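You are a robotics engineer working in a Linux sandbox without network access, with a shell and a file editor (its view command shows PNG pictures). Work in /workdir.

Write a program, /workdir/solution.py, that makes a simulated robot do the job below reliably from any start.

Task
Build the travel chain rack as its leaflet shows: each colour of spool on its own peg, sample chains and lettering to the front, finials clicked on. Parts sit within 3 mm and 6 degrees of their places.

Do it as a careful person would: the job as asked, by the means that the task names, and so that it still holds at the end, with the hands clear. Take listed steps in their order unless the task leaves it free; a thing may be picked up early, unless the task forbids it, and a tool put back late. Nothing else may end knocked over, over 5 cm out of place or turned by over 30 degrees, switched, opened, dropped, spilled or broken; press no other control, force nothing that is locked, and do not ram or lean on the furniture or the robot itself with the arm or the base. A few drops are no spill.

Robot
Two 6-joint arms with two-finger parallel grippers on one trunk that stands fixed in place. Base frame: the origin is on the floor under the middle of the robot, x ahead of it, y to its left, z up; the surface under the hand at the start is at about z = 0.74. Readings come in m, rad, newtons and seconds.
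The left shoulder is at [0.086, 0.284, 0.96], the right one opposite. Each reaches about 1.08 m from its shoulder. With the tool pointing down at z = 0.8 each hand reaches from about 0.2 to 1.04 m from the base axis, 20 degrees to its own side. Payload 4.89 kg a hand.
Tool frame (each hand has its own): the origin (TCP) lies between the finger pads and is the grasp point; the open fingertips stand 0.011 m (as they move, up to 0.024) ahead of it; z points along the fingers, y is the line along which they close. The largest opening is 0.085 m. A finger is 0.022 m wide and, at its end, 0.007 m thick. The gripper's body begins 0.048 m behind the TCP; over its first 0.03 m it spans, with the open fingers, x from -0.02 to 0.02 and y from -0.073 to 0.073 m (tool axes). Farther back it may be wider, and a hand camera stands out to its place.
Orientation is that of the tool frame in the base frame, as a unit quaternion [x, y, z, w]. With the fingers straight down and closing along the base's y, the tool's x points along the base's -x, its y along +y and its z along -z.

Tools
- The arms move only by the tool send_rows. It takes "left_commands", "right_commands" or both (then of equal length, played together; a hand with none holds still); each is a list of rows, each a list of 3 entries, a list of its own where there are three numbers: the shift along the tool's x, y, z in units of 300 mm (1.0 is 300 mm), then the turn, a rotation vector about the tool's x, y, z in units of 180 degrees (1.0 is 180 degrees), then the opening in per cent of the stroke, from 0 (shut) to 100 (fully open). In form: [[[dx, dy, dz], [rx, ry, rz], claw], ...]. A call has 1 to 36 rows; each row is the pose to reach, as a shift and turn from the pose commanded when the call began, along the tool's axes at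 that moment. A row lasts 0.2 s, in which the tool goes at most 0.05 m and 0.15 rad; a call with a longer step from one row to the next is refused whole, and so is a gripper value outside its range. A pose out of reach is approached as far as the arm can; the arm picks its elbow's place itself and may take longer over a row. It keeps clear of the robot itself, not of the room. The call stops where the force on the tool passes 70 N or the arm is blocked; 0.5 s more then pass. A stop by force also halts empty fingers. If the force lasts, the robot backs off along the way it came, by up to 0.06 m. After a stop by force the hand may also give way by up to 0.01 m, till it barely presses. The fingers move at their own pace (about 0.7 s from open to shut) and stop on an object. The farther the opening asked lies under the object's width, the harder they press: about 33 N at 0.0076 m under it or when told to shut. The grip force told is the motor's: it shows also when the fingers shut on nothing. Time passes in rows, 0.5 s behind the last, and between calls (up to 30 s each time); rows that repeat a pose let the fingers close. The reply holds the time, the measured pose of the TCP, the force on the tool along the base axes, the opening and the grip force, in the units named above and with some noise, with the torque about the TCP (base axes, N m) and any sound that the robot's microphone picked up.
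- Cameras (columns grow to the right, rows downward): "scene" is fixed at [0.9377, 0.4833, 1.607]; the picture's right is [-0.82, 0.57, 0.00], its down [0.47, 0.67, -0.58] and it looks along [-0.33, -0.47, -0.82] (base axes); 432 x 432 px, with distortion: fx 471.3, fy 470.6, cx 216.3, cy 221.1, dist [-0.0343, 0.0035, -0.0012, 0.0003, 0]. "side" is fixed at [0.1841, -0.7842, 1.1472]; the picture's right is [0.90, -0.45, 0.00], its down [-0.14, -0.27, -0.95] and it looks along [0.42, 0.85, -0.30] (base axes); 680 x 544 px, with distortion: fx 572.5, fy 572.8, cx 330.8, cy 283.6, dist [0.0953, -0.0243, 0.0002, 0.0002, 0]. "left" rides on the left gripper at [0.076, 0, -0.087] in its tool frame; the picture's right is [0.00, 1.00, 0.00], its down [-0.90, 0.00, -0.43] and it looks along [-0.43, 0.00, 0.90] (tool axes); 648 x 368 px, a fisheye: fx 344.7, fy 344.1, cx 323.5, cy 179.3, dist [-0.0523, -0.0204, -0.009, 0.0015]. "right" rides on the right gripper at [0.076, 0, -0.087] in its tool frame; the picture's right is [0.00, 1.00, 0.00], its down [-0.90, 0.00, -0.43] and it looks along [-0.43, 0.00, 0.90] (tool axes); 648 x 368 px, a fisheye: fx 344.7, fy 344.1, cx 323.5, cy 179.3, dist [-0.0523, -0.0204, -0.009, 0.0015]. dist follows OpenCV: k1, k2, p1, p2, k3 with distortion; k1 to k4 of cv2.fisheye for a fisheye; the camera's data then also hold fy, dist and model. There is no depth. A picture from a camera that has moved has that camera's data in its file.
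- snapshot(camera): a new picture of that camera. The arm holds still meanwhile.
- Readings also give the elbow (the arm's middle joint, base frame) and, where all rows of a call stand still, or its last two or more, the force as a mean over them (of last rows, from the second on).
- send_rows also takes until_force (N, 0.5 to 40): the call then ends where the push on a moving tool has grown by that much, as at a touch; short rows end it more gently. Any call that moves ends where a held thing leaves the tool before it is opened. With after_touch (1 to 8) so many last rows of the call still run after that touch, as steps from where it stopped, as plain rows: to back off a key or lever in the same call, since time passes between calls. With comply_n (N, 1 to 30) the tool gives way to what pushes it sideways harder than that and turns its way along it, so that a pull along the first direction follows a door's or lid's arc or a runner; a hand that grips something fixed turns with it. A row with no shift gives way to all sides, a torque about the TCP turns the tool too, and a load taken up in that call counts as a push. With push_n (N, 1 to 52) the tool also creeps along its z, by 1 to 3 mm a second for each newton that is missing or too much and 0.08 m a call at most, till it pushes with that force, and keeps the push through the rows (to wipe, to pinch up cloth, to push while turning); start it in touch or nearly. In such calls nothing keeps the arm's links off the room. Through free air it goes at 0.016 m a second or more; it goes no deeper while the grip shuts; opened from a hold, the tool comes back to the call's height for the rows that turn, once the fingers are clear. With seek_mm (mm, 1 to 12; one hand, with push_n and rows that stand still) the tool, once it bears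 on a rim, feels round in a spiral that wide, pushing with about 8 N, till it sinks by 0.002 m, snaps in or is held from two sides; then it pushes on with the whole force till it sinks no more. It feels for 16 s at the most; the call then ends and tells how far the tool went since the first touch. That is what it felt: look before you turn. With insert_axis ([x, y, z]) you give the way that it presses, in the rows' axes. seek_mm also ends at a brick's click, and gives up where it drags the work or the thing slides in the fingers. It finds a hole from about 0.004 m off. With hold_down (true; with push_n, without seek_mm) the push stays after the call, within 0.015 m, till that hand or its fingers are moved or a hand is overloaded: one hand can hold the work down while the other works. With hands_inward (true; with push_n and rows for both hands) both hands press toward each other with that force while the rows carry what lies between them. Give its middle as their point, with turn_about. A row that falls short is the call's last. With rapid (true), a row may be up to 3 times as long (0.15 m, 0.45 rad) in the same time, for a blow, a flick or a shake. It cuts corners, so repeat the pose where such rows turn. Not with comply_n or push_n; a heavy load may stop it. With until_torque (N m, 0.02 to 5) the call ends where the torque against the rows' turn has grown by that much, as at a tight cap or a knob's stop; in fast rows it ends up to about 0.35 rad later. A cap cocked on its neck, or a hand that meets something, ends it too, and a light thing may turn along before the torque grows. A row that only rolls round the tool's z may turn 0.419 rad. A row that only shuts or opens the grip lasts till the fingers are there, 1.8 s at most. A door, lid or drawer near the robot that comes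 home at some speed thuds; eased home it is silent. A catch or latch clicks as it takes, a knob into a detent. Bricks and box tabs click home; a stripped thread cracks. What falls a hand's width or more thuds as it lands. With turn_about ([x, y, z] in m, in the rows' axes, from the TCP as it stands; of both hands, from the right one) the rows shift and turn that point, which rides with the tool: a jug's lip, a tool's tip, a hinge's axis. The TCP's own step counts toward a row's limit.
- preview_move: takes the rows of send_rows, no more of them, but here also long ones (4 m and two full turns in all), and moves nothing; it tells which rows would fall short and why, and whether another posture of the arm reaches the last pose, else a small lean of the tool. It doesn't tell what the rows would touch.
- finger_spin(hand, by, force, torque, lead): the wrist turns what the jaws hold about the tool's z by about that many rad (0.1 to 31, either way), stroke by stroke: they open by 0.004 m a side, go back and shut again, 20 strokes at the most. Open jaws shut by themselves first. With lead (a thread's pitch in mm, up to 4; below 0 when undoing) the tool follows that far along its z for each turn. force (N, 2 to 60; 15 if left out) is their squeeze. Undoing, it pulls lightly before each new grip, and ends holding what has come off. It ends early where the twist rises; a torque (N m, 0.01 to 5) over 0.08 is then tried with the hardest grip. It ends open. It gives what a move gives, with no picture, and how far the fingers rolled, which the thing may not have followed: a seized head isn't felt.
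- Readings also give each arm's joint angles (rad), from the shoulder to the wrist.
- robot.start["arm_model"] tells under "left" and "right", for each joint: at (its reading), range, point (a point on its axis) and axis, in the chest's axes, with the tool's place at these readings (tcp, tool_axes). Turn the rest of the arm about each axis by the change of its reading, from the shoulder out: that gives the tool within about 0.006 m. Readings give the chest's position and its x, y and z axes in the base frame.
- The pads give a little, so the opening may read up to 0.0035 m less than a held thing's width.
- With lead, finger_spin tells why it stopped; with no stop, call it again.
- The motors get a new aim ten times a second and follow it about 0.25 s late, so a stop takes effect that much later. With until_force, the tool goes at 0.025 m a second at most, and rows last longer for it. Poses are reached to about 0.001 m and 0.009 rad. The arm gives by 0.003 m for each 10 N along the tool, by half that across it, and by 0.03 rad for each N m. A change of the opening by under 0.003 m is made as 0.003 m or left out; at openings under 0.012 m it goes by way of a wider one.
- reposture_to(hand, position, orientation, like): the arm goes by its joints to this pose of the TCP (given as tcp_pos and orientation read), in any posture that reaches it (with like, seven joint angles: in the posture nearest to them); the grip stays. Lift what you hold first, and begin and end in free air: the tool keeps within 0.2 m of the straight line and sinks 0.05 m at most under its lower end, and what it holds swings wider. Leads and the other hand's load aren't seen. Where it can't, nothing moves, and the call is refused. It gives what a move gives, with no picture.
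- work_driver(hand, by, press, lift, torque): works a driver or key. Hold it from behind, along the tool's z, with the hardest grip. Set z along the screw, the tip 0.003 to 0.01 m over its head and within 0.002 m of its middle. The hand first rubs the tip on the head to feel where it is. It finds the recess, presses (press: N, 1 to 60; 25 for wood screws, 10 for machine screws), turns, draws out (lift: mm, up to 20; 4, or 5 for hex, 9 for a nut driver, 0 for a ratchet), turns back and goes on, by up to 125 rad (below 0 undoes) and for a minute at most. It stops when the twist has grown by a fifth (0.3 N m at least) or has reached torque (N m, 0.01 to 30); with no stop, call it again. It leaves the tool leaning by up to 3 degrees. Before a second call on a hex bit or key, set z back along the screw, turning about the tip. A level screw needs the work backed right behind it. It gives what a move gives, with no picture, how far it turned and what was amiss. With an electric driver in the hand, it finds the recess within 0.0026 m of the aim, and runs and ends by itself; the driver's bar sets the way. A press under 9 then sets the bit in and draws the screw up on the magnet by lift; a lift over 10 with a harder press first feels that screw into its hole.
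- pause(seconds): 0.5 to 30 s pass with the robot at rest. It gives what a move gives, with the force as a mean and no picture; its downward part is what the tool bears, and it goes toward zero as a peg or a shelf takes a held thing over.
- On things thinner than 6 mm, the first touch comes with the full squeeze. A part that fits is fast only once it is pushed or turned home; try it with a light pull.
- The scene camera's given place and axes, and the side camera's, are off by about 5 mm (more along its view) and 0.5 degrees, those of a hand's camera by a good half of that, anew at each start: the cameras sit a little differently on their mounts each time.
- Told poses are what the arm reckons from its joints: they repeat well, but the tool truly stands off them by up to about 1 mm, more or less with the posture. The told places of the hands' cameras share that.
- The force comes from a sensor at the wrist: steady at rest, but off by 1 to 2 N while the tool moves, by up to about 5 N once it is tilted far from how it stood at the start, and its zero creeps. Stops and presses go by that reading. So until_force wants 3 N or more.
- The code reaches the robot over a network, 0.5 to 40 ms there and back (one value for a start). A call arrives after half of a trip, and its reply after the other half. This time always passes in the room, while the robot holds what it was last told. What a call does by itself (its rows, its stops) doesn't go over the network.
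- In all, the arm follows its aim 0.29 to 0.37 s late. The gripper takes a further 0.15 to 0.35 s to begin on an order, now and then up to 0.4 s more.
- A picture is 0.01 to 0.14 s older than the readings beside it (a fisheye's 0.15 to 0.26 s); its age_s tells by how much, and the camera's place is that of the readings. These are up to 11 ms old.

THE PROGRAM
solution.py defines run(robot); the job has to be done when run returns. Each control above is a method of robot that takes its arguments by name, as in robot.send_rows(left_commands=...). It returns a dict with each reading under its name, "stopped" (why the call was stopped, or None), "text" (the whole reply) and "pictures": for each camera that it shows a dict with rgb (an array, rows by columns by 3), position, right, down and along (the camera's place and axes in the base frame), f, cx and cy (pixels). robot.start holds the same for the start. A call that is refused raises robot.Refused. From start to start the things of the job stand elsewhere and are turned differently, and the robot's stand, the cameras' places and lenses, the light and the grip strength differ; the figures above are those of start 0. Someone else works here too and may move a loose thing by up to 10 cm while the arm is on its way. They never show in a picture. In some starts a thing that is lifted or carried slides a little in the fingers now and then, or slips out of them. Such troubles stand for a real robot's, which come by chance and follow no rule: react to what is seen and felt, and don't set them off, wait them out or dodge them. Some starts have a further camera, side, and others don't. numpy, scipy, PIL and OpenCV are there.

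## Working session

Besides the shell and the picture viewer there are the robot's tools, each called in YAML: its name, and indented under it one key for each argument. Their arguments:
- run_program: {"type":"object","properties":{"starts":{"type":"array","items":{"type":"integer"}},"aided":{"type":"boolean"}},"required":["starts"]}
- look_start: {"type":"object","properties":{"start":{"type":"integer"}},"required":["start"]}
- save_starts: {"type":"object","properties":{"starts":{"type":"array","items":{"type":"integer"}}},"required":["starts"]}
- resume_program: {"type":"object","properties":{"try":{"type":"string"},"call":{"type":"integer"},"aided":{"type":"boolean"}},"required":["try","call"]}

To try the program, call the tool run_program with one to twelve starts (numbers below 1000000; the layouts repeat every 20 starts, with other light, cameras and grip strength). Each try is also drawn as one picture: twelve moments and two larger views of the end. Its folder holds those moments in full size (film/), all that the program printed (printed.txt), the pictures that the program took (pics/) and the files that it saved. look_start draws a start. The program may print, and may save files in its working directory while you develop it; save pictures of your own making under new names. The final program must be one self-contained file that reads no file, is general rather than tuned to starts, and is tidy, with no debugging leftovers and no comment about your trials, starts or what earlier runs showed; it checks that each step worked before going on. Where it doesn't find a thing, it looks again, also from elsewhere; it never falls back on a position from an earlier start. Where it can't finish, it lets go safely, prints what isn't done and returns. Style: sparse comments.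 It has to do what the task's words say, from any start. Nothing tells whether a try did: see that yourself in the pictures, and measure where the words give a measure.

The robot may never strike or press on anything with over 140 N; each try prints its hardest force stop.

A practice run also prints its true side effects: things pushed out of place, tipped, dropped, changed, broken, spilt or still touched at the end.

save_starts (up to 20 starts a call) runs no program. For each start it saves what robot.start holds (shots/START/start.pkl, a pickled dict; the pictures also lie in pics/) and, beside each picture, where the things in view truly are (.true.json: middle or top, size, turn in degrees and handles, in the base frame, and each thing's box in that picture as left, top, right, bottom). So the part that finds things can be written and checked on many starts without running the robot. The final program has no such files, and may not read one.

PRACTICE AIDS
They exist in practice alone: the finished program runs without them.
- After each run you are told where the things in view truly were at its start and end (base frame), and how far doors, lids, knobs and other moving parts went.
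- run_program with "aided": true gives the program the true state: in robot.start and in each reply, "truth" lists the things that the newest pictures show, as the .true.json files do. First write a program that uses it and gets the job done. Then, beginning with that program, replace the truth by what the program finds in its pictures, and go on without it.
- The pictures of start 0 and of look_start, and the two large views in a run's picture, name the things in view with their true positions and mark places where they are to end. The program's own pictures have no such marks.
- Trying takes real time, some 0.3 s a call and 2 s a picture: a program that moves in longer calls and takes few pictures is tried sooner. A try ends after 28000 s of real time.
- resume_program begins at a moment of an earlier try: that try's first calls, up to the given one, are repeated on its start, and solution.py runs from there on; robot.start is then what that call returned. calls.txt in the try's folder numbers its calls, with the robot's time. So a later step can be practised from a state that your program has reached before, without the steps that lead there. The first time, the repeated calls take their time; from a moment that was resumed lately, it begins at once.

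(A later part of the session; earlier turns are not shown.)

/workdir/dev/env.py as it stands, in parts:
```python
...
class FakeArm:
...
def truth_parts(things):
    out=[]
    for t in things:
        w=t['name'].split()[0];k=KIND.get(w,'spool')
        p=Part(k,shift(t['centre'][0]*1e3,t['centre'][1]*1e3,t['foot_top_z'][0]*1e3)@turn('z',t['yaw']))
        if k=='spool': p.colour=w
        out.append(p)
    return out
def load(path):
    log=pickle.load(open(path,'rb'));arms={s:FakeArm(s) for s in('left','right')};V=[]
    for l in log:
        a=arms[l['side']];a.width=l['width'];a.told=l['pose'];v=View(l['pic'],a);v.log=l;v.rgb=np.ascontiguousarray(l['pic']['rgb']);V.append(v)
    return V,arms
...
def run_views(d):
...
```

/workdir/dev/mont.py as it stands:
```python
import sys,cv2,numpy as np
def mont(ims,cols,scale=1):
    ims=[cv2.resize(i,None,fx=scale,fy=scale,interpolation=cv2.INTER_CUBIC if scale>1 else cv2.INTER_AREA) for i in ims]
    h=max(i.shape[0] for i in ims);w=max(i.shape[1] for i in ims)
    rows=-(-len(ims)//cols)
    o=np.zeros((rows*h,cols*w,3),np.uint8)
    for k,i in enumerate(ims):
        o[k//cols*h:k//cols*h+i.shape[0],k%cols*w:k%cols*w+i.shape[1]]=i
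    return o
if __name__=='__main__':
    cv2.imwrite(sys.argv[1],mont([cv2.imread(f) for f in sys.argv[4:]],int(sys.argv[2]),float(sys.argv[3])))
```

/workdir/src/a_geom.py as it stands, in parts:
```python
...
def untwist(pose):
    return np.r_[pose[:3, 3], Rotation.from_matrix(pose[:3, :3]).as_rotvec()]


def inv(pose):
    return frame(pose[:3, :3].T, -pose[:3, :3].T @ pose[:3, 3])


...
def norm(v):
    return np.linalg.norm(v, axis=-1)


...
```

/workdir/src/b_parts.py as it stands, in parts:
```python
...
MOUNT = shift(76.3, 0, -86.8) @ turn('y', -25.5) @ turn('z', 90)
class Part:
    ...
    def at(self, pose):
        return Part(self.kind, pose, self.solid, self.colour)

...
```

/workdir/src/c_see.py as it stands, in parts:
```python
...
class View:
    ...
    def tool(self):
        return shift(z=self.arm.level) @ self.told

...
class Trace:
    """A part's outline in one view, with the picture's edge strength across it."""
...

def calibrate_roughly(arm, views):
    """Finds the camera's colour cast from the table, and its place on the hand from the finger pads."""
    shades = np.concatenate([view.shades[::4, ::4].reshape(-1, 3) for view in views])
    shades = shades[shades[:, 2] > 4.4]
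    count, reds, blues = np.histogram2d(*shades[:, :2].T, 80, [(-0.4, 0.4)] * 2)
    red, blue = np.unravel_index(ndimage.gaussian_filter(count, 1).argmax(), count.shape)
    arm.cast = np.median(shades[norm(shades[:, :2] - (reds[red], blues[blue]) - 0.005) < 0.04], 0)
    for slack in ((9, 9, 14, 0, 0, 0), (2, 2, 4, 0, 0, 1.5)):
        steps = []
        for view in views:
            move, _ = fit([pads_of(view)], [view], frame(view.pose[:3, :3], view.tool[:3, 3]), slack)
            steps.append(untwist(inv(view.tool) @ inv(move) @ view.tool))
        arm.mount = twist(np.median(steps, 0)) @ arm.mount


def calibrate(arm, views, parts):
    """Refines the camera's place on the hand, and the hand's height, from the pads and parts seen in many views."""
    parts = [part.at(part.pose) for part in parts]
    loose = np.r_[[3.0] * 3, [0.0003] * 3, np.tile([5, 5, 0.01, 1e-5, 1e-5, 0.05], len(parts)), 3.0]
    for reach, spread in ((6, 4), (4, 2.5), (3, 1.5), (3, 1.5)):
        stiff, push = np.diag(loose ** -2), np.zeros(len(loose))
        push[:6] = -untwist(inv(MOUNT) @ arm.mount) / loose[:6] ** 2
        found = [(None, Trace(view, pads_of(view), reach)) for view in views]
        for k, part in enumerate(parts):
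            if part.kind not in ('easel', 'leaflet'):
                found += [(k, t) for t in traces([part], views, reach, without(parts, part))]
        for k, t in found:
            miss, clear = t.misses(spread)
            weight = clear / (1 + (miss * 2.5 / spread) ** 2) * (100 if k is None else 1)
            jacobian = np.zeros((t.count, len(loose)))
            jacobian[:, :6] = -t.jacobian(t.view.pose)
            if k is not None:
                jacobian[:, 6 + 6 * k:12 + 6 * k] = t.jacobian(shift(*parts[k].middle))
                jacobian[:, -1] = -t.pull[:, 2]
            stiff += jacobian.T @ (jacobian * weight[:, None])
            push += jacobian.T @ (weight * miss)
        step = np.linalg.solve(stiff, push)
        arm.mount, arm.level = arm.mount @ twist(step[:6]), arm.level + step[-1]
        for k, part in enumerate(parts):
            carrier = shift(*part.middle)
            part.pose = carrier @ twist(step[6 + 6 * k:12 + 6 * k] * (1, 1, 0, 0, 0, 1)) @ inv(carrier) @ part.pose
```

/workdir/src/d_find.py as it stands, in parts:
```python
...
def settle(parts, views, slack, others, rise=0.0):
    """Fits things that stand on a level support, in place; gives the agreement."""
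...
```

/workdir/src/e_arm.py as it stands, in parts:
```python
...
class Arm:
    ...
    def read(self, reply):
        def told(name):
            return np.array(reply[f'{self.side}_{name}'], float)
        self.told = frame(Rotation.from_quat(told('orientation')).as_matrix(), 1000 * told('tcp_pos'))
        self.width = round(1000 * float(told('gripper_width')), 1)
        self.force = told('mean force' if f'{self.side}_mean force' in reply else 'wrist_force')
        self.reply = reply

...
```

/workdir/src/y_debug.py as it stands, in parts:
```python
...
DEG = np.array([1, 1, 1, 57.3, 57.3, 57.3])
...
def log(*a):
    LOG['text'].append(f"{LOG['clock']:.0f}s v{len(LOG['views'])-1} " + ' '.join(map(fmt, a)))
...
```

View /workdir/v/a.png

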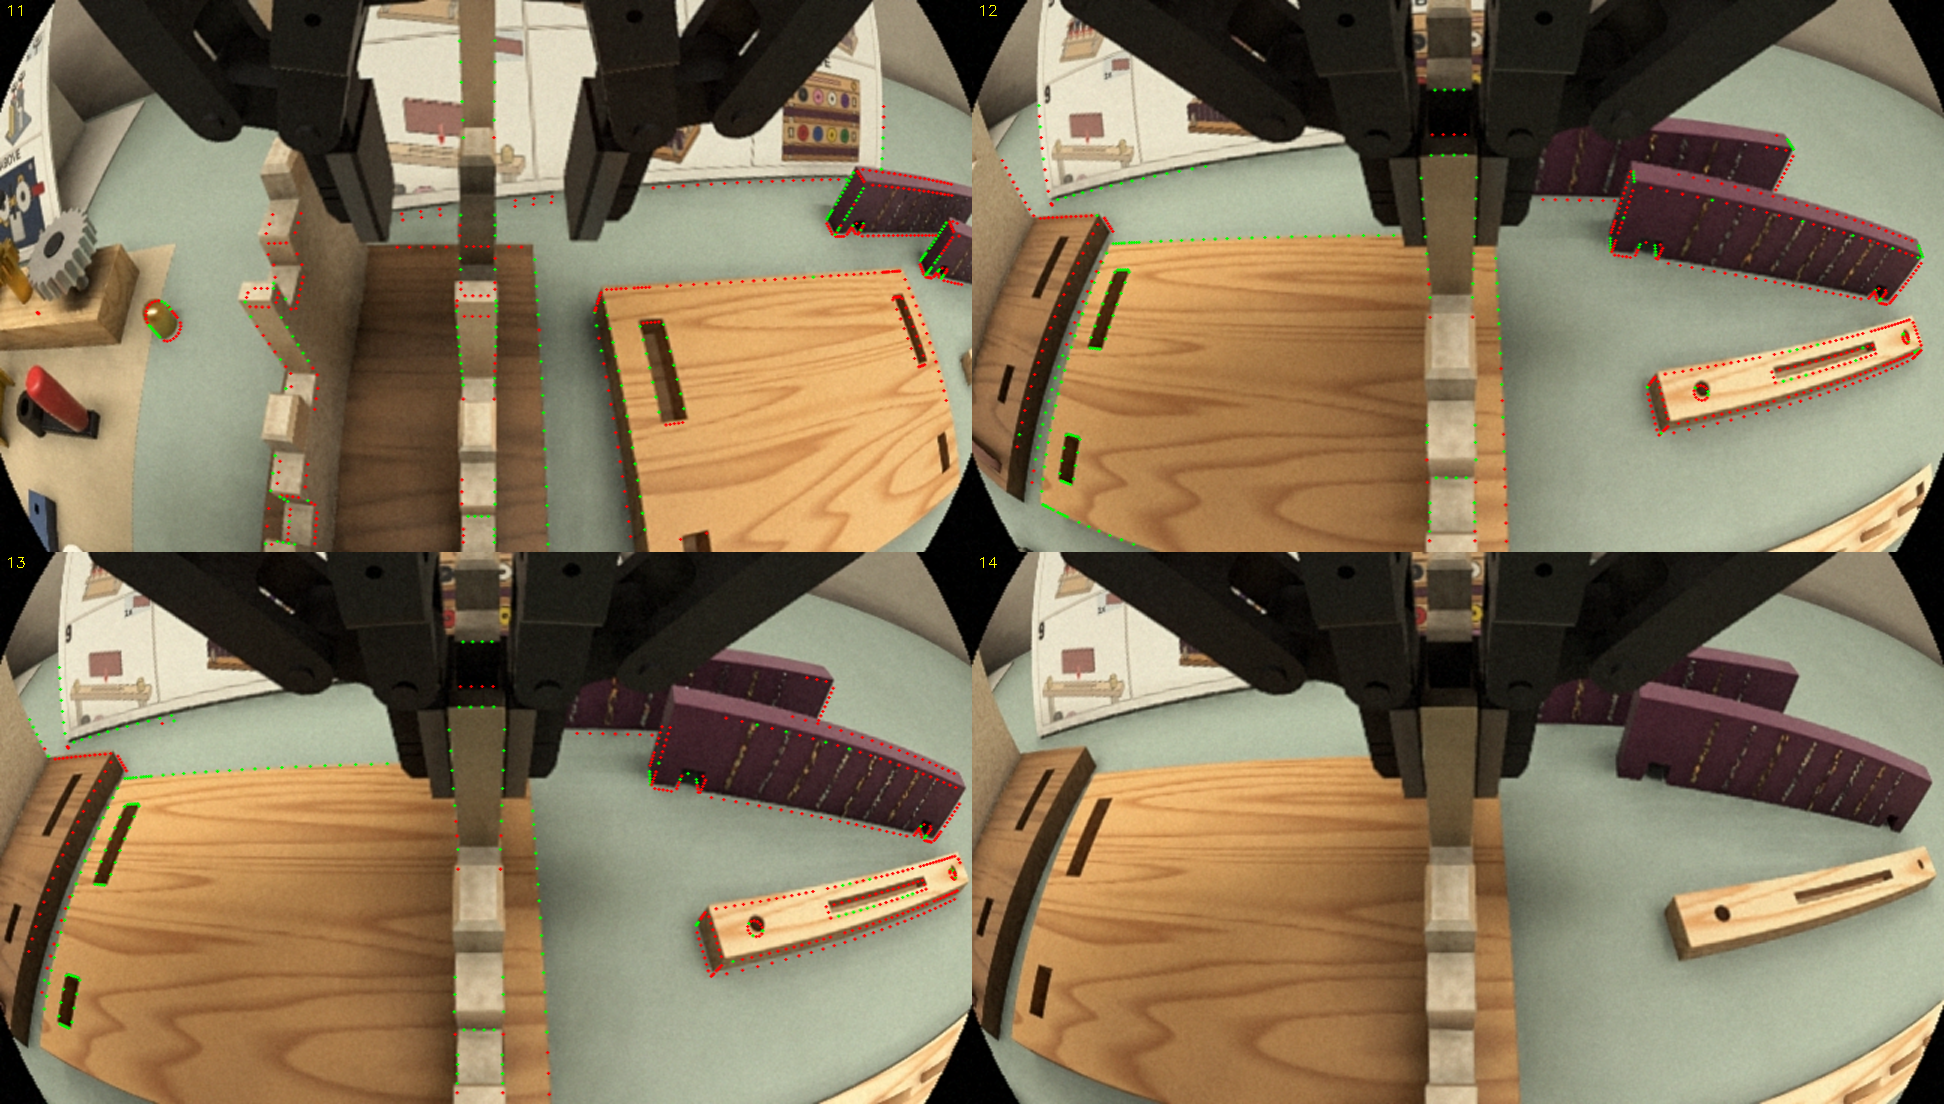

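```bash
cd /workdir && export OMP_NUM_THREADS=1 && cat > dev/t.py <<E
from env import *
for s in (20,21,23,25,27,30,32,38):
    L=pickle.load(open(f'runs/010_start{s}/log.pkl','rb'))
    for side in ('left','right'):
        c=[l['cal'] for l in L[11:] if l['side']==side]
        if c: print(s,side,untwist(inv(MOUNT)@c[0][0])*DEG,round(c[0][1],2))
E
python dev/t.py; for s in 20 21 23 25 27 30 32; do echo == $s; grep -v '  move' runs/010_start$s/log.txt | sed -n '/== plan cheek/,/== plan shelf/p' | grep -v 'base 1 .* 1 \[-\?0.0[0-9] -\?0.0[0-9] -\?0.00' | cut -c1-150; done
```

```text
20 left [0.61 0.86 0.63 0.12 0.03 0.18] 0.11
21 right [ 0.14  0.82 -0.99 -0.21  0.04  0.07] 0.37
23 left [ 1.94 -0.07 -0.1   0.03  0.02  0.04] 1.33
23 right [-3.28  0.96  0.16 -0.24  0.2  -0.01] 0.3
25 left [ 1.3   0.35 -4.24 -0.05 -0.18  0.07] 2.04
25 right [-1.08 -1.8  -2.24 -0.08  0.23 -0.11] -1.24
27 left [-2.24 -0.92 -1.49  0.06  0.27  0.06] -0.48
27 right [-0.25  2.43 -7.34 -0.09  0.34 -0.05] -0.42
30 left [ 1.76 -1.47 -2.94  0.05 -0.02  0.05] 0.65
32 left [-0.39  3.19 -2.97 -0.1  -0.03 -0.13] 1.87
32 right [-1.67 -1.24  0.19 -0.05  0.03  0.04] -0.52
38 left [-1.73  3.31 -1.41 -0.2  -0.04  0.18] 3.8
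== 20
37s v10 == plan cheek left cost 1.00 site [0.00 10.0 75.0] lean 10/10 open 32 drop 0 roll 0/-29 stretch 555/644
76s v11 confirm cheek 1 0.88 1 [-0.07 0.26 0.00 0.00 0.00 -0.10]
88s v12 in hand 0.82 [-0.12 -0.02 -0.60 0.01 0.00 -0.07] 0.82 [-0.05 -0.02 -0.72 0.01 0.02 -0.07] 10.60
88s v12 confirm base 1 1.00 1 [0.38 0.54 0.79 -0.00 0.00 -0.07]
90s v13 in hand 0.74 [0.06 0.03 -0.11 0.01 0.00 -0.00] 0.74 [0.07 0.03 -0.15 0.01 -0.01 -0.00] 10.60
90s v13 confirm base 1 1.00 1 [0.05 0.19 0.06 -0.00 0.00 0.01]
94s v13 inserted [0.00 0.00 0.00] 0.06 [0.00 0.03 0.06] [-0.22 -0.00 0.07] [-0.91 -0.48 5.1]
99s v14 confirm cheek 1 0.82 1 [-0.28 -0.46 -0.00 0.00 0.00 -0.25]
99s v14 == plan cheek left cost 0.57 site [0.00 10.0 65.0] lean 10/10 open 32 drop 0 roll -5/-15 stretch 568/543
103s v15 confirm cheek 1 0.88 1 [-0.00 0.40 -0.00 0.00 -0.00 -0.04]
112s v16 in hand 0.83 [-0.01 -0.02 -0.73 0.00 0.00 -0.06] 0.80 [0.04 -0.02 -0.97 0.00 -0.13 -0.06] 10.60
112s v16 confirm base 2 0.88 1 [-0.16 0.10 -1.4 -0.00 0.00 0.11]
114s v17 in hand 0.84 [0.09 0.03 -0.17 0.00 0.00 0.01] 0.85 [0.09 0.02 -0.30 0.00 -0.15 0.01] 10.60
114s v17 confirm base 2 0.94 1 [0.19 -0.05 0.13 0.00 0.00 -0.03]
117s v17 inserted [0.00 0.00 0.00] 1.13 [0.14 -0.25 1.1] [-0.13 0.00 -0.18] [-0.31 -0.39 0.90]
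122s v18 confirm cheek 1 0.92 1 [0.01 0.33 0.00 0.00 0.00 0.03]
122s v18 == plan shelf left cost 0.86 site [20.0 0.00 12.8] lean 0/0 open 56 drop 0 roll 39/69 stretch 692/583
== 21
38s v10 == plan cheek right cost 0.81 site [0.00 10.0 75.0] lean 10/10 open 32 drop 0 roll 34/-75 stretch 730/700
72s v11 confirm cheek 1 0.86 1 [0.31 0.39 0.00 0.00 -0.00 0.10]
83s v12 in hand 0.75 [-0.07 0.00 -0.10 0.00 -0.00 -0.00] 0.75 [-0.07 0.00 -0.04 0.00 0.12 -0.01] 10.30
83s v12 confirm base 1 0.99 1 [0.62 -0.68 0.62 -0.00 0.00 0.08]
85s v13 in hand 0.70 [0.11 -0.04 -0.10 -0.00 -0.00 -0.13] 0.71 [0.11 -0.04 -0.03 -0.00 0.14 -0.12] 10.30
85s v13 confirm base 1 0.99 1 [-0.21 -0.08 0.15 -0.00 0.00 0.02]
89s v13 inserted [0.00 0.00 0.00] -0.38 [0.05 -0.60 -0.38] [-0.00 -0.06 -0.19] [0.80 0.29 4.8]
94s v14 confirm cheek 1 0.79 1 [0.55 -0.56 -0.00 0.00 0.00 0.02]
94s v14 == plan cheek right cost 0.87 site [0.00 10.0 65.0] lean 10/10 open 32 drop 0 roll 37/-70 stretch 772/539
99s v15 confirm cheek 1 0.82 1 [0.57 -0.02 -0.00 0.00 -0.00 0.13]
110s v16 in hand 0.70 [-0.56 0.00 -0.18 0.00 -0.00 -0.01] 0.70 [-0.56 0.00 -0.28 0.00 -0.12 -0.00] 10.30
110s v16 confirm base 2 0.89 1 [-0.04 0.62 -1.2 -0.00 -0.00 0.06]
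110s v16 confirm base 1 0.99 1 [0.00 -0.11 -0.00 -0.00 0.00 -0.05]
112s v17 in hand 0.66 [-0.07 0.04 0.05 0.02 -0.00 -0.04] 0.66 [-0.09 0.04 -0.00 0.02 -0.10 -0.04] 10.30
112s v17 confirm base 2 0.92 1 [0.06 0.08 0.10 0.00 0.00 -0.10]
116s v17 inserted [0.00 0.00 0.00] 0.67 [-0.04 -0.07 0.67] [0.12 0.09 0.14] [0.10 -0.20 1.1]
121s v18 confirm cheek 1 0.90 1 [0.40 -0.17 0.00 0.00 0.00 0.03]
121s v18 == plan shelf right cost 0.86 site [20.0 0.00 12.8] lean 0/0 open 56 drop 0 roll -79/18 stretch 287/603
== 23
37s v10 == plan cheek left cost 1.42 site [0.00 10.0 75.0] lean 10/10 open 32 drop 0 roll -6/-129 stretch 595/772
77s v11 confirm cheek 1 0.88 1 [0.06 0.18 -0.00 0.00 0.00 -0.05]
90s v12 in hand 0.73 [0.09 0.02 -0.82 -0.00 0.00 -0.00] 0.73 [0.22 0.03 -1.5 -0.00 -0.41 0.02] 10.40
90s v12 confirm base 1 1.00 1 [-0.03 0.44 0.76 0.00 0.00 -0.18]
92s v13 in hand 0.89 [0.05 -0.03 -0.26 0.00 0.00 -0.07] 0.77 [0.12 -0.02 -0.73 0.00 -0.46 -0.02] 10.40
92s v13 confirm base 1 1.00 1 [0.01 -0.17 0.06 0.00 0.00 0.02]
96s v13 inserted [0.00 0.00 0.00] 0.22 [-0.48 0.09 0.22] [0.23 -0.09 0.12] [-0.57 0.19 5.1]
101s v14 confirm cheek 1 0.83 1 [0.07 -0.49 -0.00 0.00 0.00 -0.15]
101s v14 == plan cheek left cost 0.77 site [0.00 10.0 65.0] lean 10/10 open 32 drop 0 roll -11/-138 stretch 613/661
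108s v15 confirm cheek 1 0.84 1 [-0.00 0.34 -0.00 -0.00 0.00 -0.09]
119s v16 in hand 0.90 [0.18 -0.03 -0.99 0.00 -0.00 -0.13] 0.83 [0.33 -0.03 -1.0 -0.00 0.37 -0.12] 10.40
119s v16 confirm base 2 0.90 1 [0.20 0.68 -0.73 0.00 0.00 -0.02]
121s v17 in hand 0.85 [0.11 -0.01 -0.22 -0.00 -0.00 -0.01] 0.83 [0.16 -0.01 -0.04 -0.00 0.36 -0.01] 10.40
121s v17 confirm base 2 0.99 1 [-0.13 -0.00 0.02 0.00 0.00 -0.01]
125s v17 inserted [0.00 0.00 0.00] 1.34 [-0.47 -0.52 1.3] [0.01 -0.07 -0.28] [0.01 -0.63 0.90]
130s v18 confirm cheek 1 0.93 1 [0.27 -0.10 0.00 0.00 -0.00 0.14]
130s v18 == plan shelf left cost 0.83 site [20.0 0.00 12.8] lean 0/0 open 56 drop 0 roll 42/-43 stretch 711/696
== 25
38s v10 == plan cheek left cost 1.00 site [0.00 10.0 75.0] lean 10/10 open 32 drop 0 roll -8/-40 stretch 609/724
78s v11 confirm cheek 1 0.87 1 [0.39 0.80 -0.00 0.00 0.00 0.04]
88s v12 in hand 0.79 [-0.33 0.01 -1.3 0.00 -0.00 0.01] 0.88 [4.0 0.04 -5.4 0.00 1.6 -0.02] 10.50
88s v12 confirm base 1 1.00 1 [0.04 -0.77 2.5 -0.00 0.00 0.07]
90s v13 in hand 0.81 [0.05 0.04 -0.08 0.02 -0.00 -0.03] 0.82 [0.06 0.04 -0.17 0.02 -0.08 -0.02] 10.50
90s v13 confirm base 1 1.00 1 [0.38 -0.31 0.26 -0.00 0.00 -0.03]
92s v13 inserted [0.00 0.00 0.00] 15.66 [-0.11 -0.45 15.7] [0.05 0.18 -0.11] [-0.96 -0.21 -0.10]
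95s v13 inserted [-1.2 0.00 0.00] 14.76 [0.51 0.69 14.8] [0.04 0.40 0.01] [-1.5 0.02 0.00]
98s v13 inserted [1.2 0.00 0.00] 14.96 [-0.02 -0.11 15.0] [-0.13 -0.19 0.01] [-0.68 0.14 0.50]
100s v13 inserted [0.00 -1.2 0.00] 14.76 [-0.85 -0.32 14.8] [-0.13 -0.19 0.01] [-0.78 0.16 0.60]
103s v13 inserted [0.00 1.2 0.00] 14.86 [0.06 0.15 14.9] [0.31 -0.15 -0.15] [-0.96 0.30 1.2]
106s v13 inserted [-1.2 -1.2 0.00] 14.16 [-0.22 -0.10 14.2] [-0.04 0.39 0.36] [-1.3 -0.14 0.40]
109s v13 inserted [-1.2 1.2 0.00] 14.66 [0.34 0.14 14.7] [-0.25 -0.20 -0.09] [-0.73 -0.05 0.60]
112s v13 inserted [1.2 -1.2 0.00] 14.76 [-0.87 -0.06 14.8] [0.07 -0.06 -0.12] [-1.1 0.23 0.90]
115s v13 inserted [1.2 1.2 0.00] 14.76 [0.73 0.27 14.8] [0.07 -0.17 -0.24] [-1.2 0.05 0.90]
118s v13 inserted [-2.4 0.00 0.00] 13.06 [-0.03 -0.27 13.1] [0.23 -0.04 0.33] [-1.0 -0.09 1.1]
121s v13 inserted [2.4 0.00 0.00] 14.96 [-0.02 0.25 15.0] [-0.19 0.15 -0.21] [-1.2 -0.05 0.60]
124s v13 inserted [-2.4 -1.2 0.00] 12.06 [-0.60 0.13 12.1] [-0.23 -0.08 0.26] [-0.52 0.93 -0.40]
127s v13 inserted [-3.6 -1.2 0.00] 14.56 [0.17 -0.90 14.6] [0.21 -0.04 0.10] [-0.74 0.36 1.2]
130s v13 inserted [-2.4 -2.4 0.00] 14.06 [0.51 0.79 14.1] [0.03 0.17 -0.35] [-1.3 0.78 1.4]
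133s v13 inserted [-3.6 -2.4 0.00] 14.56 [-0.56 -0.27 14.6] [-0.24 -0.08 0.15] [-1.3 0.58 0.70]
138s v13 inserted [-3.6 0.00 0.00] 1.66 [-0.24 -0.18 1.7] [0.10 -0.05 0.11] [-0.26 -0.25 1.2]
142s v14 confirm cheek 1 0.90 1 [0.40 -0.01 0.00 0.00 0.00 -0.12]
142s v14 == plan cheek left cost 0.58 site [0.00 10.0 65.0] lean 10/10 open 32 drop 0 roll -3/-29 stretch 590/595
147s v15 confirm cheek 1 0.79 1 [0.50 0.66 -0.00 -0.00 -0.00 0.04]
156s v16 in hand 0.75 [1.1 -0.02 -0.42 -0.00 -0.00 -0.08] 0.88 [1.1 0.00 -3.1 -0.01 -0.44 -0.09] 10.50
156s v16 confirm base 2 0.94 1 [-0.27 1.3 -1.2 0.00 0.00 0.07]
159s v17 in hand 0.90 [0.04 0.00 -0.02 -0.02 -0.00 0.00] 0.90 [0.04 0.00 -0.02 -0.02 0.02 0.00] 10.50
159s v17 confirm base 2 0.94 1 [0.22 -0.21 -0.13 0.00 0.00 0.08]
163s v17 inserted [0.00 0.00 0.00] 1.71 [-0.41 0.11 1.7] [-0.04 -0.26 -0.33] [-1.0 -0.09 -0.10]
167s v18 confirm cheek 1 0.90 1 [0.03 0.24 0.00 0.00 -0.00 0.25]
167s v18 == plan shelf left cost 0.84 site [20.0 0.00 12.8] lean 0/0 open 56 drop 0 roll 39/56 stretch 739/647
== 27
38s v10 == plan cheek right cost 0.85 site [0.00 10.0 75.0] lean 10/10 open 32 drop 0 roll 30/20 stretch 761/609
72s v11 confirm cheek 1 0.91 1 [-0.06 -0.66 0.00 0.00 -0.00 -0.06]
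82s v12 in hand 0.80 [-0.56 -0.05 -0.59 0.01 0.00 -0.03] 0.80 [-0.48 -0.05 -0.79 0.01 -0.02 -0.03] 10.60
82s v12 confirm base 1 1.00 1 [-0.18 -0.35 -0.06 -0.00 -0.00 0.00]
84s v13 in hand 0.77 [0.05 -0.01 -0.12 -0.00 -0.00 0.01] 0.76 [0.07 -0.01 -0.16 -0.00 -0.01 0.01] 10.60
84s v13 confirm base 1 1.00 1 [-0.20 -0.14 -0.05 -0.00 0.00 -0.09]
88s v13 inserted [0.00 0.00 0.00] 0.69 [0.63 0.18 0.69] [-0.10 -0.09 -0.24] [-0.70 0.09 1.6]
93s v14 confirm cheek 1 0.93 1 [-0.07 0.43 0.00 0.00 0.00 0.03]
93s v14 == plan cheek left cost 0.82 site [0.00 10.0 65.0] lean 10/10 open 32 drop 0 roll -9/-13 stretch 518/580
104s v15 confirm cheek 1 0.86 1 [-0.43 -0.31 0.00 0.00 0.00 -0.09]
113s v16 in hand 0.79 [-0.20 0.03 0.08 -0.00 -0.00 0.06] 0.79 [-0.22 0.03 0.07 -0.00 -0.06 0.06] 10.60
113s v16 confirm base 2 0.88 1 [0.02 1.1 -0.87 0.00 0.00 -0.01]
113s v16 confirm base 1 1.00 1 [0.03 0.11 0.00 0.00 -0.00 0.04]
116s v17 in hand 0.79 [0.05 0.01 -0.03 0.01 0.00 -0.03] 0.75 [0.00 0.02 0.05 0.00 0.07 -0.02] 10.60
116s v17 confirm base 2 0.88 1 [-0.01 0.06 0.05 0.00 -0.00 0.05]
118s v17 inserted [0.00 0.00 0.00] 12.01 [-0.38 -0.16 12.0] [0.01 0.13 -0.21] [-0.31 0.60 -0.30]
123s v17 inserted [-1.2 0.00 0.00] 0.81 [0.31 0.24 0.81] [0.01 -0.09 -0.21] [-0.20 0.30 0.10]
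128s v18 confirm cheek 1 0.89 1 [0.23 -0.19 -0.00 0.00 -0.00 -0.01]
128s v18 == plan shelf left cost 0.88 site [20.0 0.00 12.8] lean 0/0 open 56 drop 0 roll 53/71 stretch 362/618
== 30
39s v10 == plan cheek left cost 1.00 site [0.00 10.0 75.0] lean 10/10 open 32 drop 0 roll -2/-33 stretch 495/587
78s v11 confirm cheek 1 0.92 1 [0.22 -0.01 0.00 -0.00 0.00 0.06]
91s v12 in hand 0.87 [0.24 -0.03 -0.45 -0.00 0.00 -0.07] 0.89 [0.34 -0.03 -1.1 -0.01 -0.56 -0.07] 10.40
91s v12 confirm base 1 1.00 1 [-0.45 -1.0 0.39 -0.00 0.00 -0.18]
93s v13 in hand 0.86 [0.05 -0.02 -0.14 -0.01 0.00 -0.01] 0.87 [0.11 -0.03 -0.71 -0.00 -0.62 -0.03] 10.40
93s v13 confirm base 1 1.00 1 [-0.07 -0.17 0.15 -0.00 0.00 0.04]
97s v13 inserted [0.00 0.00 0.00] -0.01 [0.52 -0.15 -0.01] [0.14 0.01 -0.06] [-0.69 0.10 4.0]
103s v14 confirm cheek 1 0.90 1 [0.23 -0.26 -0.00 0.00 0.00 0.05]
103s v14 == plan cheek left cost 0.58 site [0.00 10.0 65.0] lean 10/10 open 32 drop 0 roll -8/-18 stretch 512/471
107s v15 confirm cheek 1 0.87 1 [0.09 -0.43 0.00 0.00 -0.00 0.07]
116s v16 in hand 0.83 [-0.45 -0.04 -0.26 -0.01 0.00 -0.18] 0.89 [-0.37 -0.04 -0.64 -0.01 -0.35 -0.18] 10.40
116s v16 confirm base 2 0.94 1 [0.25 0.94 -1.2 -0.00 -0.00 0.24]
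116s v16 confirm base 1 0.99 1 [0.06 -0.19 -0.00 -0.00 0.00 -0.12]
118s v17 in hand 0.79 [0.07 0.00 -0.10 -0.00 0.00 0.01] 0.83 [0.12 0.00 -0.47 -0.00 -0.40 0.01] 10.40
118s v17 confirm base 2 0.96 1 [-0.10 0.25 0.18 0.00 0.00 -0.10]
121s v17 inserted [0.00 0.00 0.00] 11.93 [0.21 -0.06 11.9] [-0.17 -0.25 0.02] [-0.10 0.01 -1.1]
125s v17 inserted [-1.2 0.00 0.00] 1.03 [0.04 -0.47 1.0] [0.04 -0.11 -0.11] [0.42 -0.57 0.30]
131s v18 confirm cheek 1 0.91 1 [0.59 -0.67 0.00 0.00 0.00 0.07]
131s v18 == plan shelf left cost 0.84 site [20.0 0.00 12.8] lean 0/0 open 56 drop 0 roll -0/65 stretch 514/517
== 32
39s v10 == plan cheek left cost 1.06 site [0.00 10.0 75.0] lean 10/10 open 32 drop 0 roll -1/85 stretch 565/527
79s v11 confirm cheek 1 0.90 1 [0.39 0.98 0.00 -0.00 -0.00 0.10]
92s v12 in hand 0.81 [-0.01 -0.05 -1.2 0.00 -0.00 -0.07] 0.90 [0.28 -0.05 -2.5 -0.00 -0.67 -0.07] 10.60
92s v12 confirm base 1 1.00 1 [0.10 -0.24 1.7 -0.00 0.00 0.08]
94s v13 in hand 0.84 [0.19 -0.03 -0.17 0.01 0.00 -0.03] 0.81 [0.32 -0.02 -0.22 0.01 0.18 -0.03] 10.60
94s v13 confirm base 1 1.00 1 [-0.01 -0.05 0.28 -0.00 -0.00 -0.01]
94s v13 confirm base 1 1.00 1 [0.01 0.11 0.00 -0.00 -0.00 -0.03]
98s v13 inserted [0.00 0.00 0.00] 0.85 [0.08 -0.06 0.85] [0.03 -0.30 0.20] [1.3 -0.41 1.2]
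103s v14 confirm cheek 1 0.95 1 [-0.07 -0.41 -0.00 0.00 0.00 -0.20]
103s v14 == plan cheek left cost 0.65 site [0.00 10.0 65.0] lean 10/10 open 32 drop 0 roll -7/86 stretch 580/700
108s v15 confirm cheek 1 0.81 1 [0.33 1.4 0.00 -0.00 0.00 0.08]
119s v16 in hand 0.62 [-0.56 -0.07 -0.70 0.00 -0.00 -0.11] 0.80 [1.0 -0.03 -2.2 -0.00 0.29 -0.04] 10.60
119s v16 confirm base 2 0.92 1 [-0.17 0.49 -0.22 -0.00 -0.00 0.14]
119s v16 confirm base 1 0.94 1 [-0.06 -0.19 -0.00 -0.00 0.00 -0.09]
122s v17 in hand 0.69 [-0.09 0.02 0.07 0.00 0.00 0.04] 0.82 [1.6 -0.00 -1.1 -0.00 0.62 0.01] 10.60
122s v17 confirm base 2 0.95 1 [0.46 0.09 -0.13 -0.00 -0.00 -0.10]
124s v17 inserted [0.00 0.00 0.00] 14.68 [0.00 -0.24 14.7] [-0.21 0.03 -0.18] [0.51 -0.02 0.70]
129s v17 inserted [-1.2 0.00 0.00] 1.78 [0.24 0.12 1.8] [0.36 0.47 0.25] [0.22 0.54 0.70]
134s v18 confirm cheek 1 0.88 1 [0.18 0.85 0.00 0.00 0.00 -0.25]
134s v18 == plan shelf left cost 0.88 site [-20.0 0.00 12.8] lean 0/0 open 56 drop 0 roll -90/-4 stretch 620/595
```

```bash
cd /workdir && export OMP_NUM_THREADS=1 && for s in 21 23 25 27 30 32; do echo == $s; grep -v '  move' runs/010_start$s/log.txt | sed -n '/== plan shelf/,$p' | awk '/== plan/{n=$5" "$6; k=0} /in hand/{ if(k==0){sub(/.*in hand/,"");h=$0}; k++} /inserted/{print n, h, "|", $4,$5,$7}' | sed 's/-\?0\.0[0-9]/0/g'; done
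```

```text
== 21
shelf right  0.80 [0.17 0 -0.21 0 0 -0.14] 0.83 [0.19 0 -0.62 0 -0.37 -0.14] 34.00 | [0 0 0
shelf right  0.84 [-0.35 0 -0.14 0 0 0] 0.85 [-0.35 0 -0.24 0 -0.11 0] 34.00 | [0 0 -0.43
black spool  0.61 [-0.60 0 0.13 0 0 0] 0.67 [-1.2 0 0.92 0 0.92 0] 26.80 | [0 0 -0.82
pink spool  0.72 [-0.22 0 0 0 0 0] 0.77 [-0.73 0 0.83 0 1.5 0] 27.10 | [0 0 -0.86
== 23
shelf left  0.89 [-0.15 0 -0.45 0 0 -0.31] 0.85 [0 0 -0.83 0 -0.30 -0.32] 33.90 | [0 0 0
shelf left  0.83 [0.46 0 -0.48 0 0 0] 0.83 [0.57 0 -1.2 0 0.29 0] 33.90 | [0 0 0
black spool  0.71 [-0.19 0 -0.26 0 0 0] 0.72 [0 0 -0.49 0 0 0] 27.20 | [0 0 0.24
pink spool  0.72 [0.87 0 -0.28 0 0 0] 0.80 [1.1 0 -0.59 0 0 0] 27.20 | [0 0 0.16
white spool  0.75 [0.65 0 -0.66 0 0 0] 0.73 [0.86 -0.11 -0.87 0 0.75 0] 26.90 | [0 0 0.65
purple spool  0.74 [0 0 -0.50 0 0 0] 0.75 [0.40 0 -1.1 0 -0.47 0] 25.30 | [0 0 -0.14
red spool  0.74 [-0.35 0 -0.41 0 0 0] 0.83 [-0.60 0 0 0 0.86 0] 27.20 | [0 0 -0.79
blue spool  0.76 [-1.6 0 -0.66 0 0 0] 0.81 [-0.97 0 -1.4 0 0.58 0] 25.60 | [0 0 -0.42
yellow spool  0.71 [-0.35 0 -0.40 0 0 0] 0.80 [-0.35 0 -0.33 0 0.69 0] 27.20 | [0 0 0.10
green spool  0.62 [0.78 0 -0.21 0 0 0] 0.67 [1.0 0 -0.48 0 0 0] 25.60 | [0 0 -0.17
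bar right  0.87 [-0.52 -0.13 0 0 0 0] 0.87 [1.6 -0.13 0.16 0 -0.13 0] 14.10 | [0 0 2.97
bar right  0.87 [-1.6 -0.10 0 0 0 0] 0.87 [-1.6 -0.10 0 0 0 0] 14.10 | [0 0 3.09
== 25
shelf left  0.85 [0.82 0 -1.3 0 0 -0.11] 0.87 [0.82 0 -2.6 0 -0.26 0] 34.10 | [0 0 -0.60
shelf left  0.85 [0.28 0 -1.4 0 0 0.10] 0.91 [0.36 0 -2.4 0 0.23 0.10] 34.10 | [0 0 0
black spool  0.64 [0.35 0 -1.1 0 0 0] 0.69 [1.0 0 -1.9 0 0.66 0] 27.30 | [0 0 -0.39
pink spool  0.72 [0.51 0 -1.1 0 0 0] 0.82 [1.7 0 -2.7 0 0.24 0] 27.30 | [0 0 1.15
white spool  0.63 [0.37 -0.10 -1.2 0 0 0] 0.78 [1.2 0 -2.1 0 0.64 0] 27.30 | [0 0 0.73
purple spool  0.62 [0 0 -0.89 0 0 0] 0.70 [0.93 0 -1.8 0 0.70 0] 25.70 | [0 0 -0.21
red spool  0.65 [0.55 0 -0.81 0 0 0] 0.73 [1.6 0 -2.5 0 -0.33 0] 25.10 | [0 0 0.95
blue spool  0.63 [-0.40 0 -0.96 0 0 0] 0.81 [0.54 0 -1.9 0 1.1 0] 27.30 | [0 0 -0.32
yellow spool  0.72 [0.48 0 -0.93 0 0 0] 0.78 [0.60 0 -1.6 0 1.2 0] 25.10 | [0 0 -1.56
green spool  0.58 [0 0 -0.97 0 0 0] 0.71 [1.1 0 -2.1 0 0.72 0] 26.40 | [0 0 -1.46
bar right  0.95 [-0.20 0 0.12 0 0 0] 0.92 [-0.27 0 0.94 0 0 0] 13.90 | [0 0 2.76
bar right  0.91 [0 -0.10 0.12 0 0 0] 0.91 [0 0 0.98 0 -0.16 0] 13.90 | [0 0 3.20
rail right  0.85 [1.0 0 0.59 0 0 0] 0.86 [0.92 0 0.97 0 -0.26 0] 23.90 | [0 0 -1.86
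finial left  0.99 [-0.27 0 -0.23 0 0 0] 0.99 [0.13 0 -1.0 0 0.85 0] 16.70 | [0 0 6.68
finial left  0.99 [-0.27 0 -0.23 0 0 0] 0.99 [0.13 0 -1.0 0 0.85 0] 16.70 | [-1.2 0 6.38
finial left  0.99 [-0.27 0 -0.23 0 0 0] 0.99 [0.13 0 -1.0 0 0.85 0] 16.70 | [1.2 0 -1.02
== 27
shelf left  0.88 [-0.16 0 0.11 0 0 0] 0.88 [-0.19 0 0 0 -0.45 0] 34.00 | [0 0 0.56
shelf left  0.93 [-0.21 0 0.15 0 0 -0.31] 0.93 [-0.22 0 0.21 0 0 -0.31] 34.00 | [0 0 0.66
black spool  0.68 [-0.45 0 0.57 0 0 0] 0.67 [-0.89 0 1.1 0 -0.16 0] 26.70 | [0 0 0.14
pink spool  0.77 [-0.38 0 0.33 0 0 0] 0.76 [-1.0 0 1.2 0 0.48 0] 26.70 | [0 0 0.34
white spool  0.77 [-0.38 0 0 0 0 0] 0.79 [-0.50 0 0.23 0 0.19 0] 27.10 | [0 0 0.71
purple spool  0.76 [0.67 0 0.38 0 0 0] 0.74 [0.24 0 1.0 0 0.41 0] 25.70 | [0 0 -0.26
red spool  0.68 [-0.31 0 0.13 0 0 0] 0.65 [0.12 0 0 0 0.86 0] 25.10 | [0 0 0.53
blue spool  0.75 [-0.51 0 0.33 0 0 0] 0.78 [-1.2 0 1.3 0 0.18 0] 25.10 | [0 0 0
yellow spool  0.68 [-0.24 0 0.24 0 0 0] 0.73 [-0.66 0 0.81 0 0.50 0] 26.40 | [0 0 0.17
green spool  0.74 [-0.31 0 0.23 0 0 0] 0.73 [-0.73 0 0.87 0 0.54 0] 27.10 | [0 0 -0.16
bar right  0.96 [0 0 0 0 0 0] 0.96 [0 0 0.58 0 0.11 0] 13.90 | [0 0 3.83
bar right  0.82 [0.85 0 0 0 0 0] 0.95 [-2.3 0 0 0 0 0] 13.90 | [0 0 4.03
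rail right  0.92 [-0.45 0 0.22 0 0 -0.19] 0.93 [-0.48 0 0.74 0 0.55 -0.19] 24.10 | [0 0 -1.35
finial left  0.88 [0 0 0.27 0 0 0] 0.99 [-1.1 0 2.0 0 -1.3 0] 16.80 | [0 0 0
finial left  0.89 [-0.11 0 0.24 0 0 0] 0.95 [-0.82 0 1.6 0 -1.2 0] 16.80 | [0 0 0.34
sign left  0.88 [0 0 0 0 0 0] 0.88 [0 0 0 0 0 0] 5.00 | [0 0 0
== 30
shelf left  0.89 [0.62 0 -0.39 0 0 0.19] 0.91 [0.65 0 -0.67 0 -0.12 0.19] 34.00 | [0 0 0.31
shelf left  0.92 [0.35 0 -0.36 0 0 0.14] 0.95 [0.37 0 -0.52 0 0 0.14] 34.00 | [0 0 0.20
black spool  0.70 [0.13 0 -0.13 0 0 0] 0.73 [0 0 0 0 0.55 0] 26.80 | [0 0 0.23
pink spool  0.77 [0.19 0 -0.29 0 0 0] 0.74 [0.21 0 -0.31 0 0.41 0] 27.20 | [0 0 0.28
white spool  0.79 [0.19 0 -0.38 0 0 0] 0.80 [0.35 0 -0.56 0 0.35 0] 26.40 | [0 0 0.53
purple spool  0.80 [0 0 0 0 0 0] 0.85 [-0.34 0 0.27 0 0.73 0] 27.20 | [0 0 -0.13
red spool  0.68 [0.14 0 -0.38 0 0 0] 0.67 [0 0 -0.28 0 0.72 0] 25.60 | [0 0 0.84
blue spool  0.77 [-0.11 0 -0.26 0 0 0] 0.77 [0.10 0 -0.54 0 -0.10 0] 27.20 | [0 0 -0.43
yellow spool  0.82 [0.32 0 -0.40 0 0 0] 0.82 [0.77 0 -1.0 0 -0.37 0] 26.80 | [0 0 0
green spool  0.72 [2.0 0 0.12 0 0 0] 0.79 [2.0 0 0.23 0 0.44 0] 25.60 | [0 0 -1.13
bar left  0.94 [0 -0.11 0 0 0 0.10] 0.94 [0 -0.11 0 0 0.17 0.10] 14.00 | [0 0 2.89
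bar left  0.97 [0.14 0 0 0 0 0] 0.91 [3.0 0 0.34 0 0.45 0] 14.00 | [0 0 3.12
rail left  0.94 [-0.18 0 0 0 0 0] 0.94 [-0.22 0 0.21 0 -0.12 0] 24.00 | [0 0 -0.88
finial left  0.87 [0 0 0.13 0 0 0] 0.93 [-0.45 0 0.71 0 -0.48 0] 16.80 | [0 0 1.71
finial left  0.82 [0 0 0 0 0 0] 0.88 [-0.15 0 0.40 0 -0.28 0] 16.80 | [0 0 1.42
sign left  0.85 [-0.14 0 -0.33 0 0 0] 0.83 [0 0 -0.62 0 0 0] 4.80 | [0 0 0.22
== 32
shelf left  0.81 [0 0 -1.2 0 0 0] 0.88 [0.63 0 -2.0 0 0.33 0] 34.00 | [0 0 0.60
shelf left  0.78 [0.19 0 -1.1 0 0 0.16] 0.82 [0.56 0 -2.1 0 -0.75 0.15] 34.00 | [0 0 -0.52
black spool  0.66 [-0.19 0 -0.77 0 0 0] 0.71 [0 0 -0.91 0 0.88 0] 26.70 | [0 0 0
pink spool  0.63 [-0.64 0 -0.50 0 0 0] 0.80 [0.39 0 -1.4 0 1.2 0] 27.10 | [0 0 0.51
white spool  0.57 [-1.2 0 -0.81 0 0 0] 0.80 [-0.39 0 -1.5 0 1.3 0] 25.70 | [0 0 0
purple spool  0.67 [-0.91 0 -0.91 0 0 0] 0.75 [-1.3 0 -0.58 0 1.6 0] 25.70 | [0 0 -0.39
red spool  0.65 [-0.18 0 -0.80 0 0 0] 0.72 [0.16 0 -1.2 0 0.92 0] 25.10 | [0 0 -0.23
blue spool  0.66 [0 0 -0.74 0 0 0] 0.69 [0.86 -0.10 -1.8 0 -0.44 0] 26.70 | [0 0 -0.64
yellow spool  0.60 [0 0 -0.72 0 0 0] 0.85 [0.72 0 -1.5 0 1.0 0] 25.10 | [0 0 0
green spool  0.76 [0.26 0 -0.59 0 0 0] 0.74 [0.34 0 -0.68 0 0.58 0] 26.70 | [0 0 -0.73
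bar right  0.94 [0.25 0 0.14 0 0 -0.14] 0.97 [0.17 0 1.2 0 0.13 -0.13] 13.90 | [0 0 2.51
bar right  0.95 [0 0 0 0 0 0] 0.93 [0 0 0.48 0 0.11 0] 13.90 | [0 0 2.98
rail right  0.96 [0.25 0 0.49 0 0 0.10] 0.90 [-0.12 0 1.1 0 -0.42 0] 24.10 | [0 0 -1.04
```

```bash
cd /workdir && export OMP_NUM_THREADS=1 && cat > dev/cal9.py <<'E'
from env import *
import inspect,env
src=open('/workdir/src/c_see.py').read();src=src[src.index('def calibrate(arm'):]
exec(src.replace('def calibrate','def cal0').replace('len(parts)), 3.0]','len(parts)), 1e-4]'),env.__dict__)
for s in sys.argv[1:]:
    V=run_views(f'010_start{s}')
    for side in ('left','right'):
        S=[v for v in V[:11] if v.arm.side==side];N=[v for v in V[11:] if v.arm.side==side and v.parts and v.log['truth']]
        N=N[::len(N)//10+1]
        if len(N)<2: continue
        a=FakeArm(side);a.cast=N[0].arm.cast;old=N[0].arm.mount
        for v in S+N: v.arm=a
        def err():
            E=[]
            for v in N:
                T=truth_parts([t for t in v.log['truth'] if t['tilt']==0 and abs(t['foot_top_z'][0]-.74)<.0015])
                for p in T:
                    if p.kind=='cheek' or norm(p.middle-v.tool[:3,3])>230: continue
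                    others=[q for q in v.parts if norm(q.middle-p.middle)>6]
                    if Trace(v,p,2,others).count<40: continue
                    q=p.at(p.pose);sh=settle([q],[v],3,others)
                    if sh>.7: E.append(v.tool[:3,:3].T@(q.middle-p.middle))
            E=np.array(E)[:,:2];return f'{np.median(E,0)} {np.sqrt(np.median((E**2).sum(1))):.2f}'
        calibrate_roughly(a,S);m0=a.mount.copy();r=[err()]
        a.mount=old;r.append(err())
        a.mount=m0;env.cal0(a,S,V[11].parts);r.append(err())
        print(s,side,*r,(untwist(inv(old)@a.mount)*DEG)[3:],flush=True)
E
python dev/cal9.py 20 21 23 25 > /tmp/o1 & python dev/cal9.py 27 30 32 38 > /tmp/o2; wait; cat /tmp/o1 /tmp/o2
```

```text
20 left [-0.49 -0.11] 0.85 [-0.32 -0.1 ] 0.60 [-0.34 -0.1 ] 0.60 [-0.  0. -0.]
21 right [0.53 0.38] 0.73 [0.13 0.39] 0.67 [0.1 0.4] 0.67 [-0.02  0.   -0.  ]
23 left [0.47 0.1 ] 0.63 [0.55 0.13] 0.70 [0.39 0.12] 0.62 [-0.05 -0.01 -0.  ]
23 right [ 0.88 -0.93] 1.16 [ 0.28 -0.51] 0.73 [ 0.24 -0.53] 0.71 [-0.01 -0.   -0.  ]
25 left [ 0.27 -0.12] 0.54 [ 0.18 -0.15] 0.66 [ 0.08 -0.13] 0.70 [-0.09 -0.03  0.01]
25 right [-0.63 -0.56] 0.89 [-0.67 -0.4 ] 0.87 [-0.61 -0.4 ] 0.83 [0.05 0.   0.  ]
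27 left [-0.37 -0.24] 0.70 [-0.32 -0.03] 0.39 [-0.28  0.02] 0.38 [ 0.03  0.02 -0.  ]
27 right [ 0.48 -0.67] 0.91 [ 0.05 -0.15] 0.73 [ 0.07 -0.15] 0.72 [ 0.01  0.   -0.  ]
30 left [ 0.18 -0.35] 0.55 [ 0.27 -0.37] 0.56 [ 0.22 -0.38] 0.53 [-0.03 -0.01 -0.  ]
32 left [0.22 0.06] 0.44 [-0.03 -0.01] 0.38 [-0.36 -0.07] 0.45 [-0.08 -0.02  0.  ]
32 right [-0.12 -0.18] 0.23 [-0.2  -0.13] 0.29 [-0.16 -0.13] 0.27 [0.02 0.   0.  ]
38 left [2.35 0.34] 2.41 [1.88 0.27] 1.92 [1.58 0.13] 1.63 [-0.12 -0.05  0.01]
```

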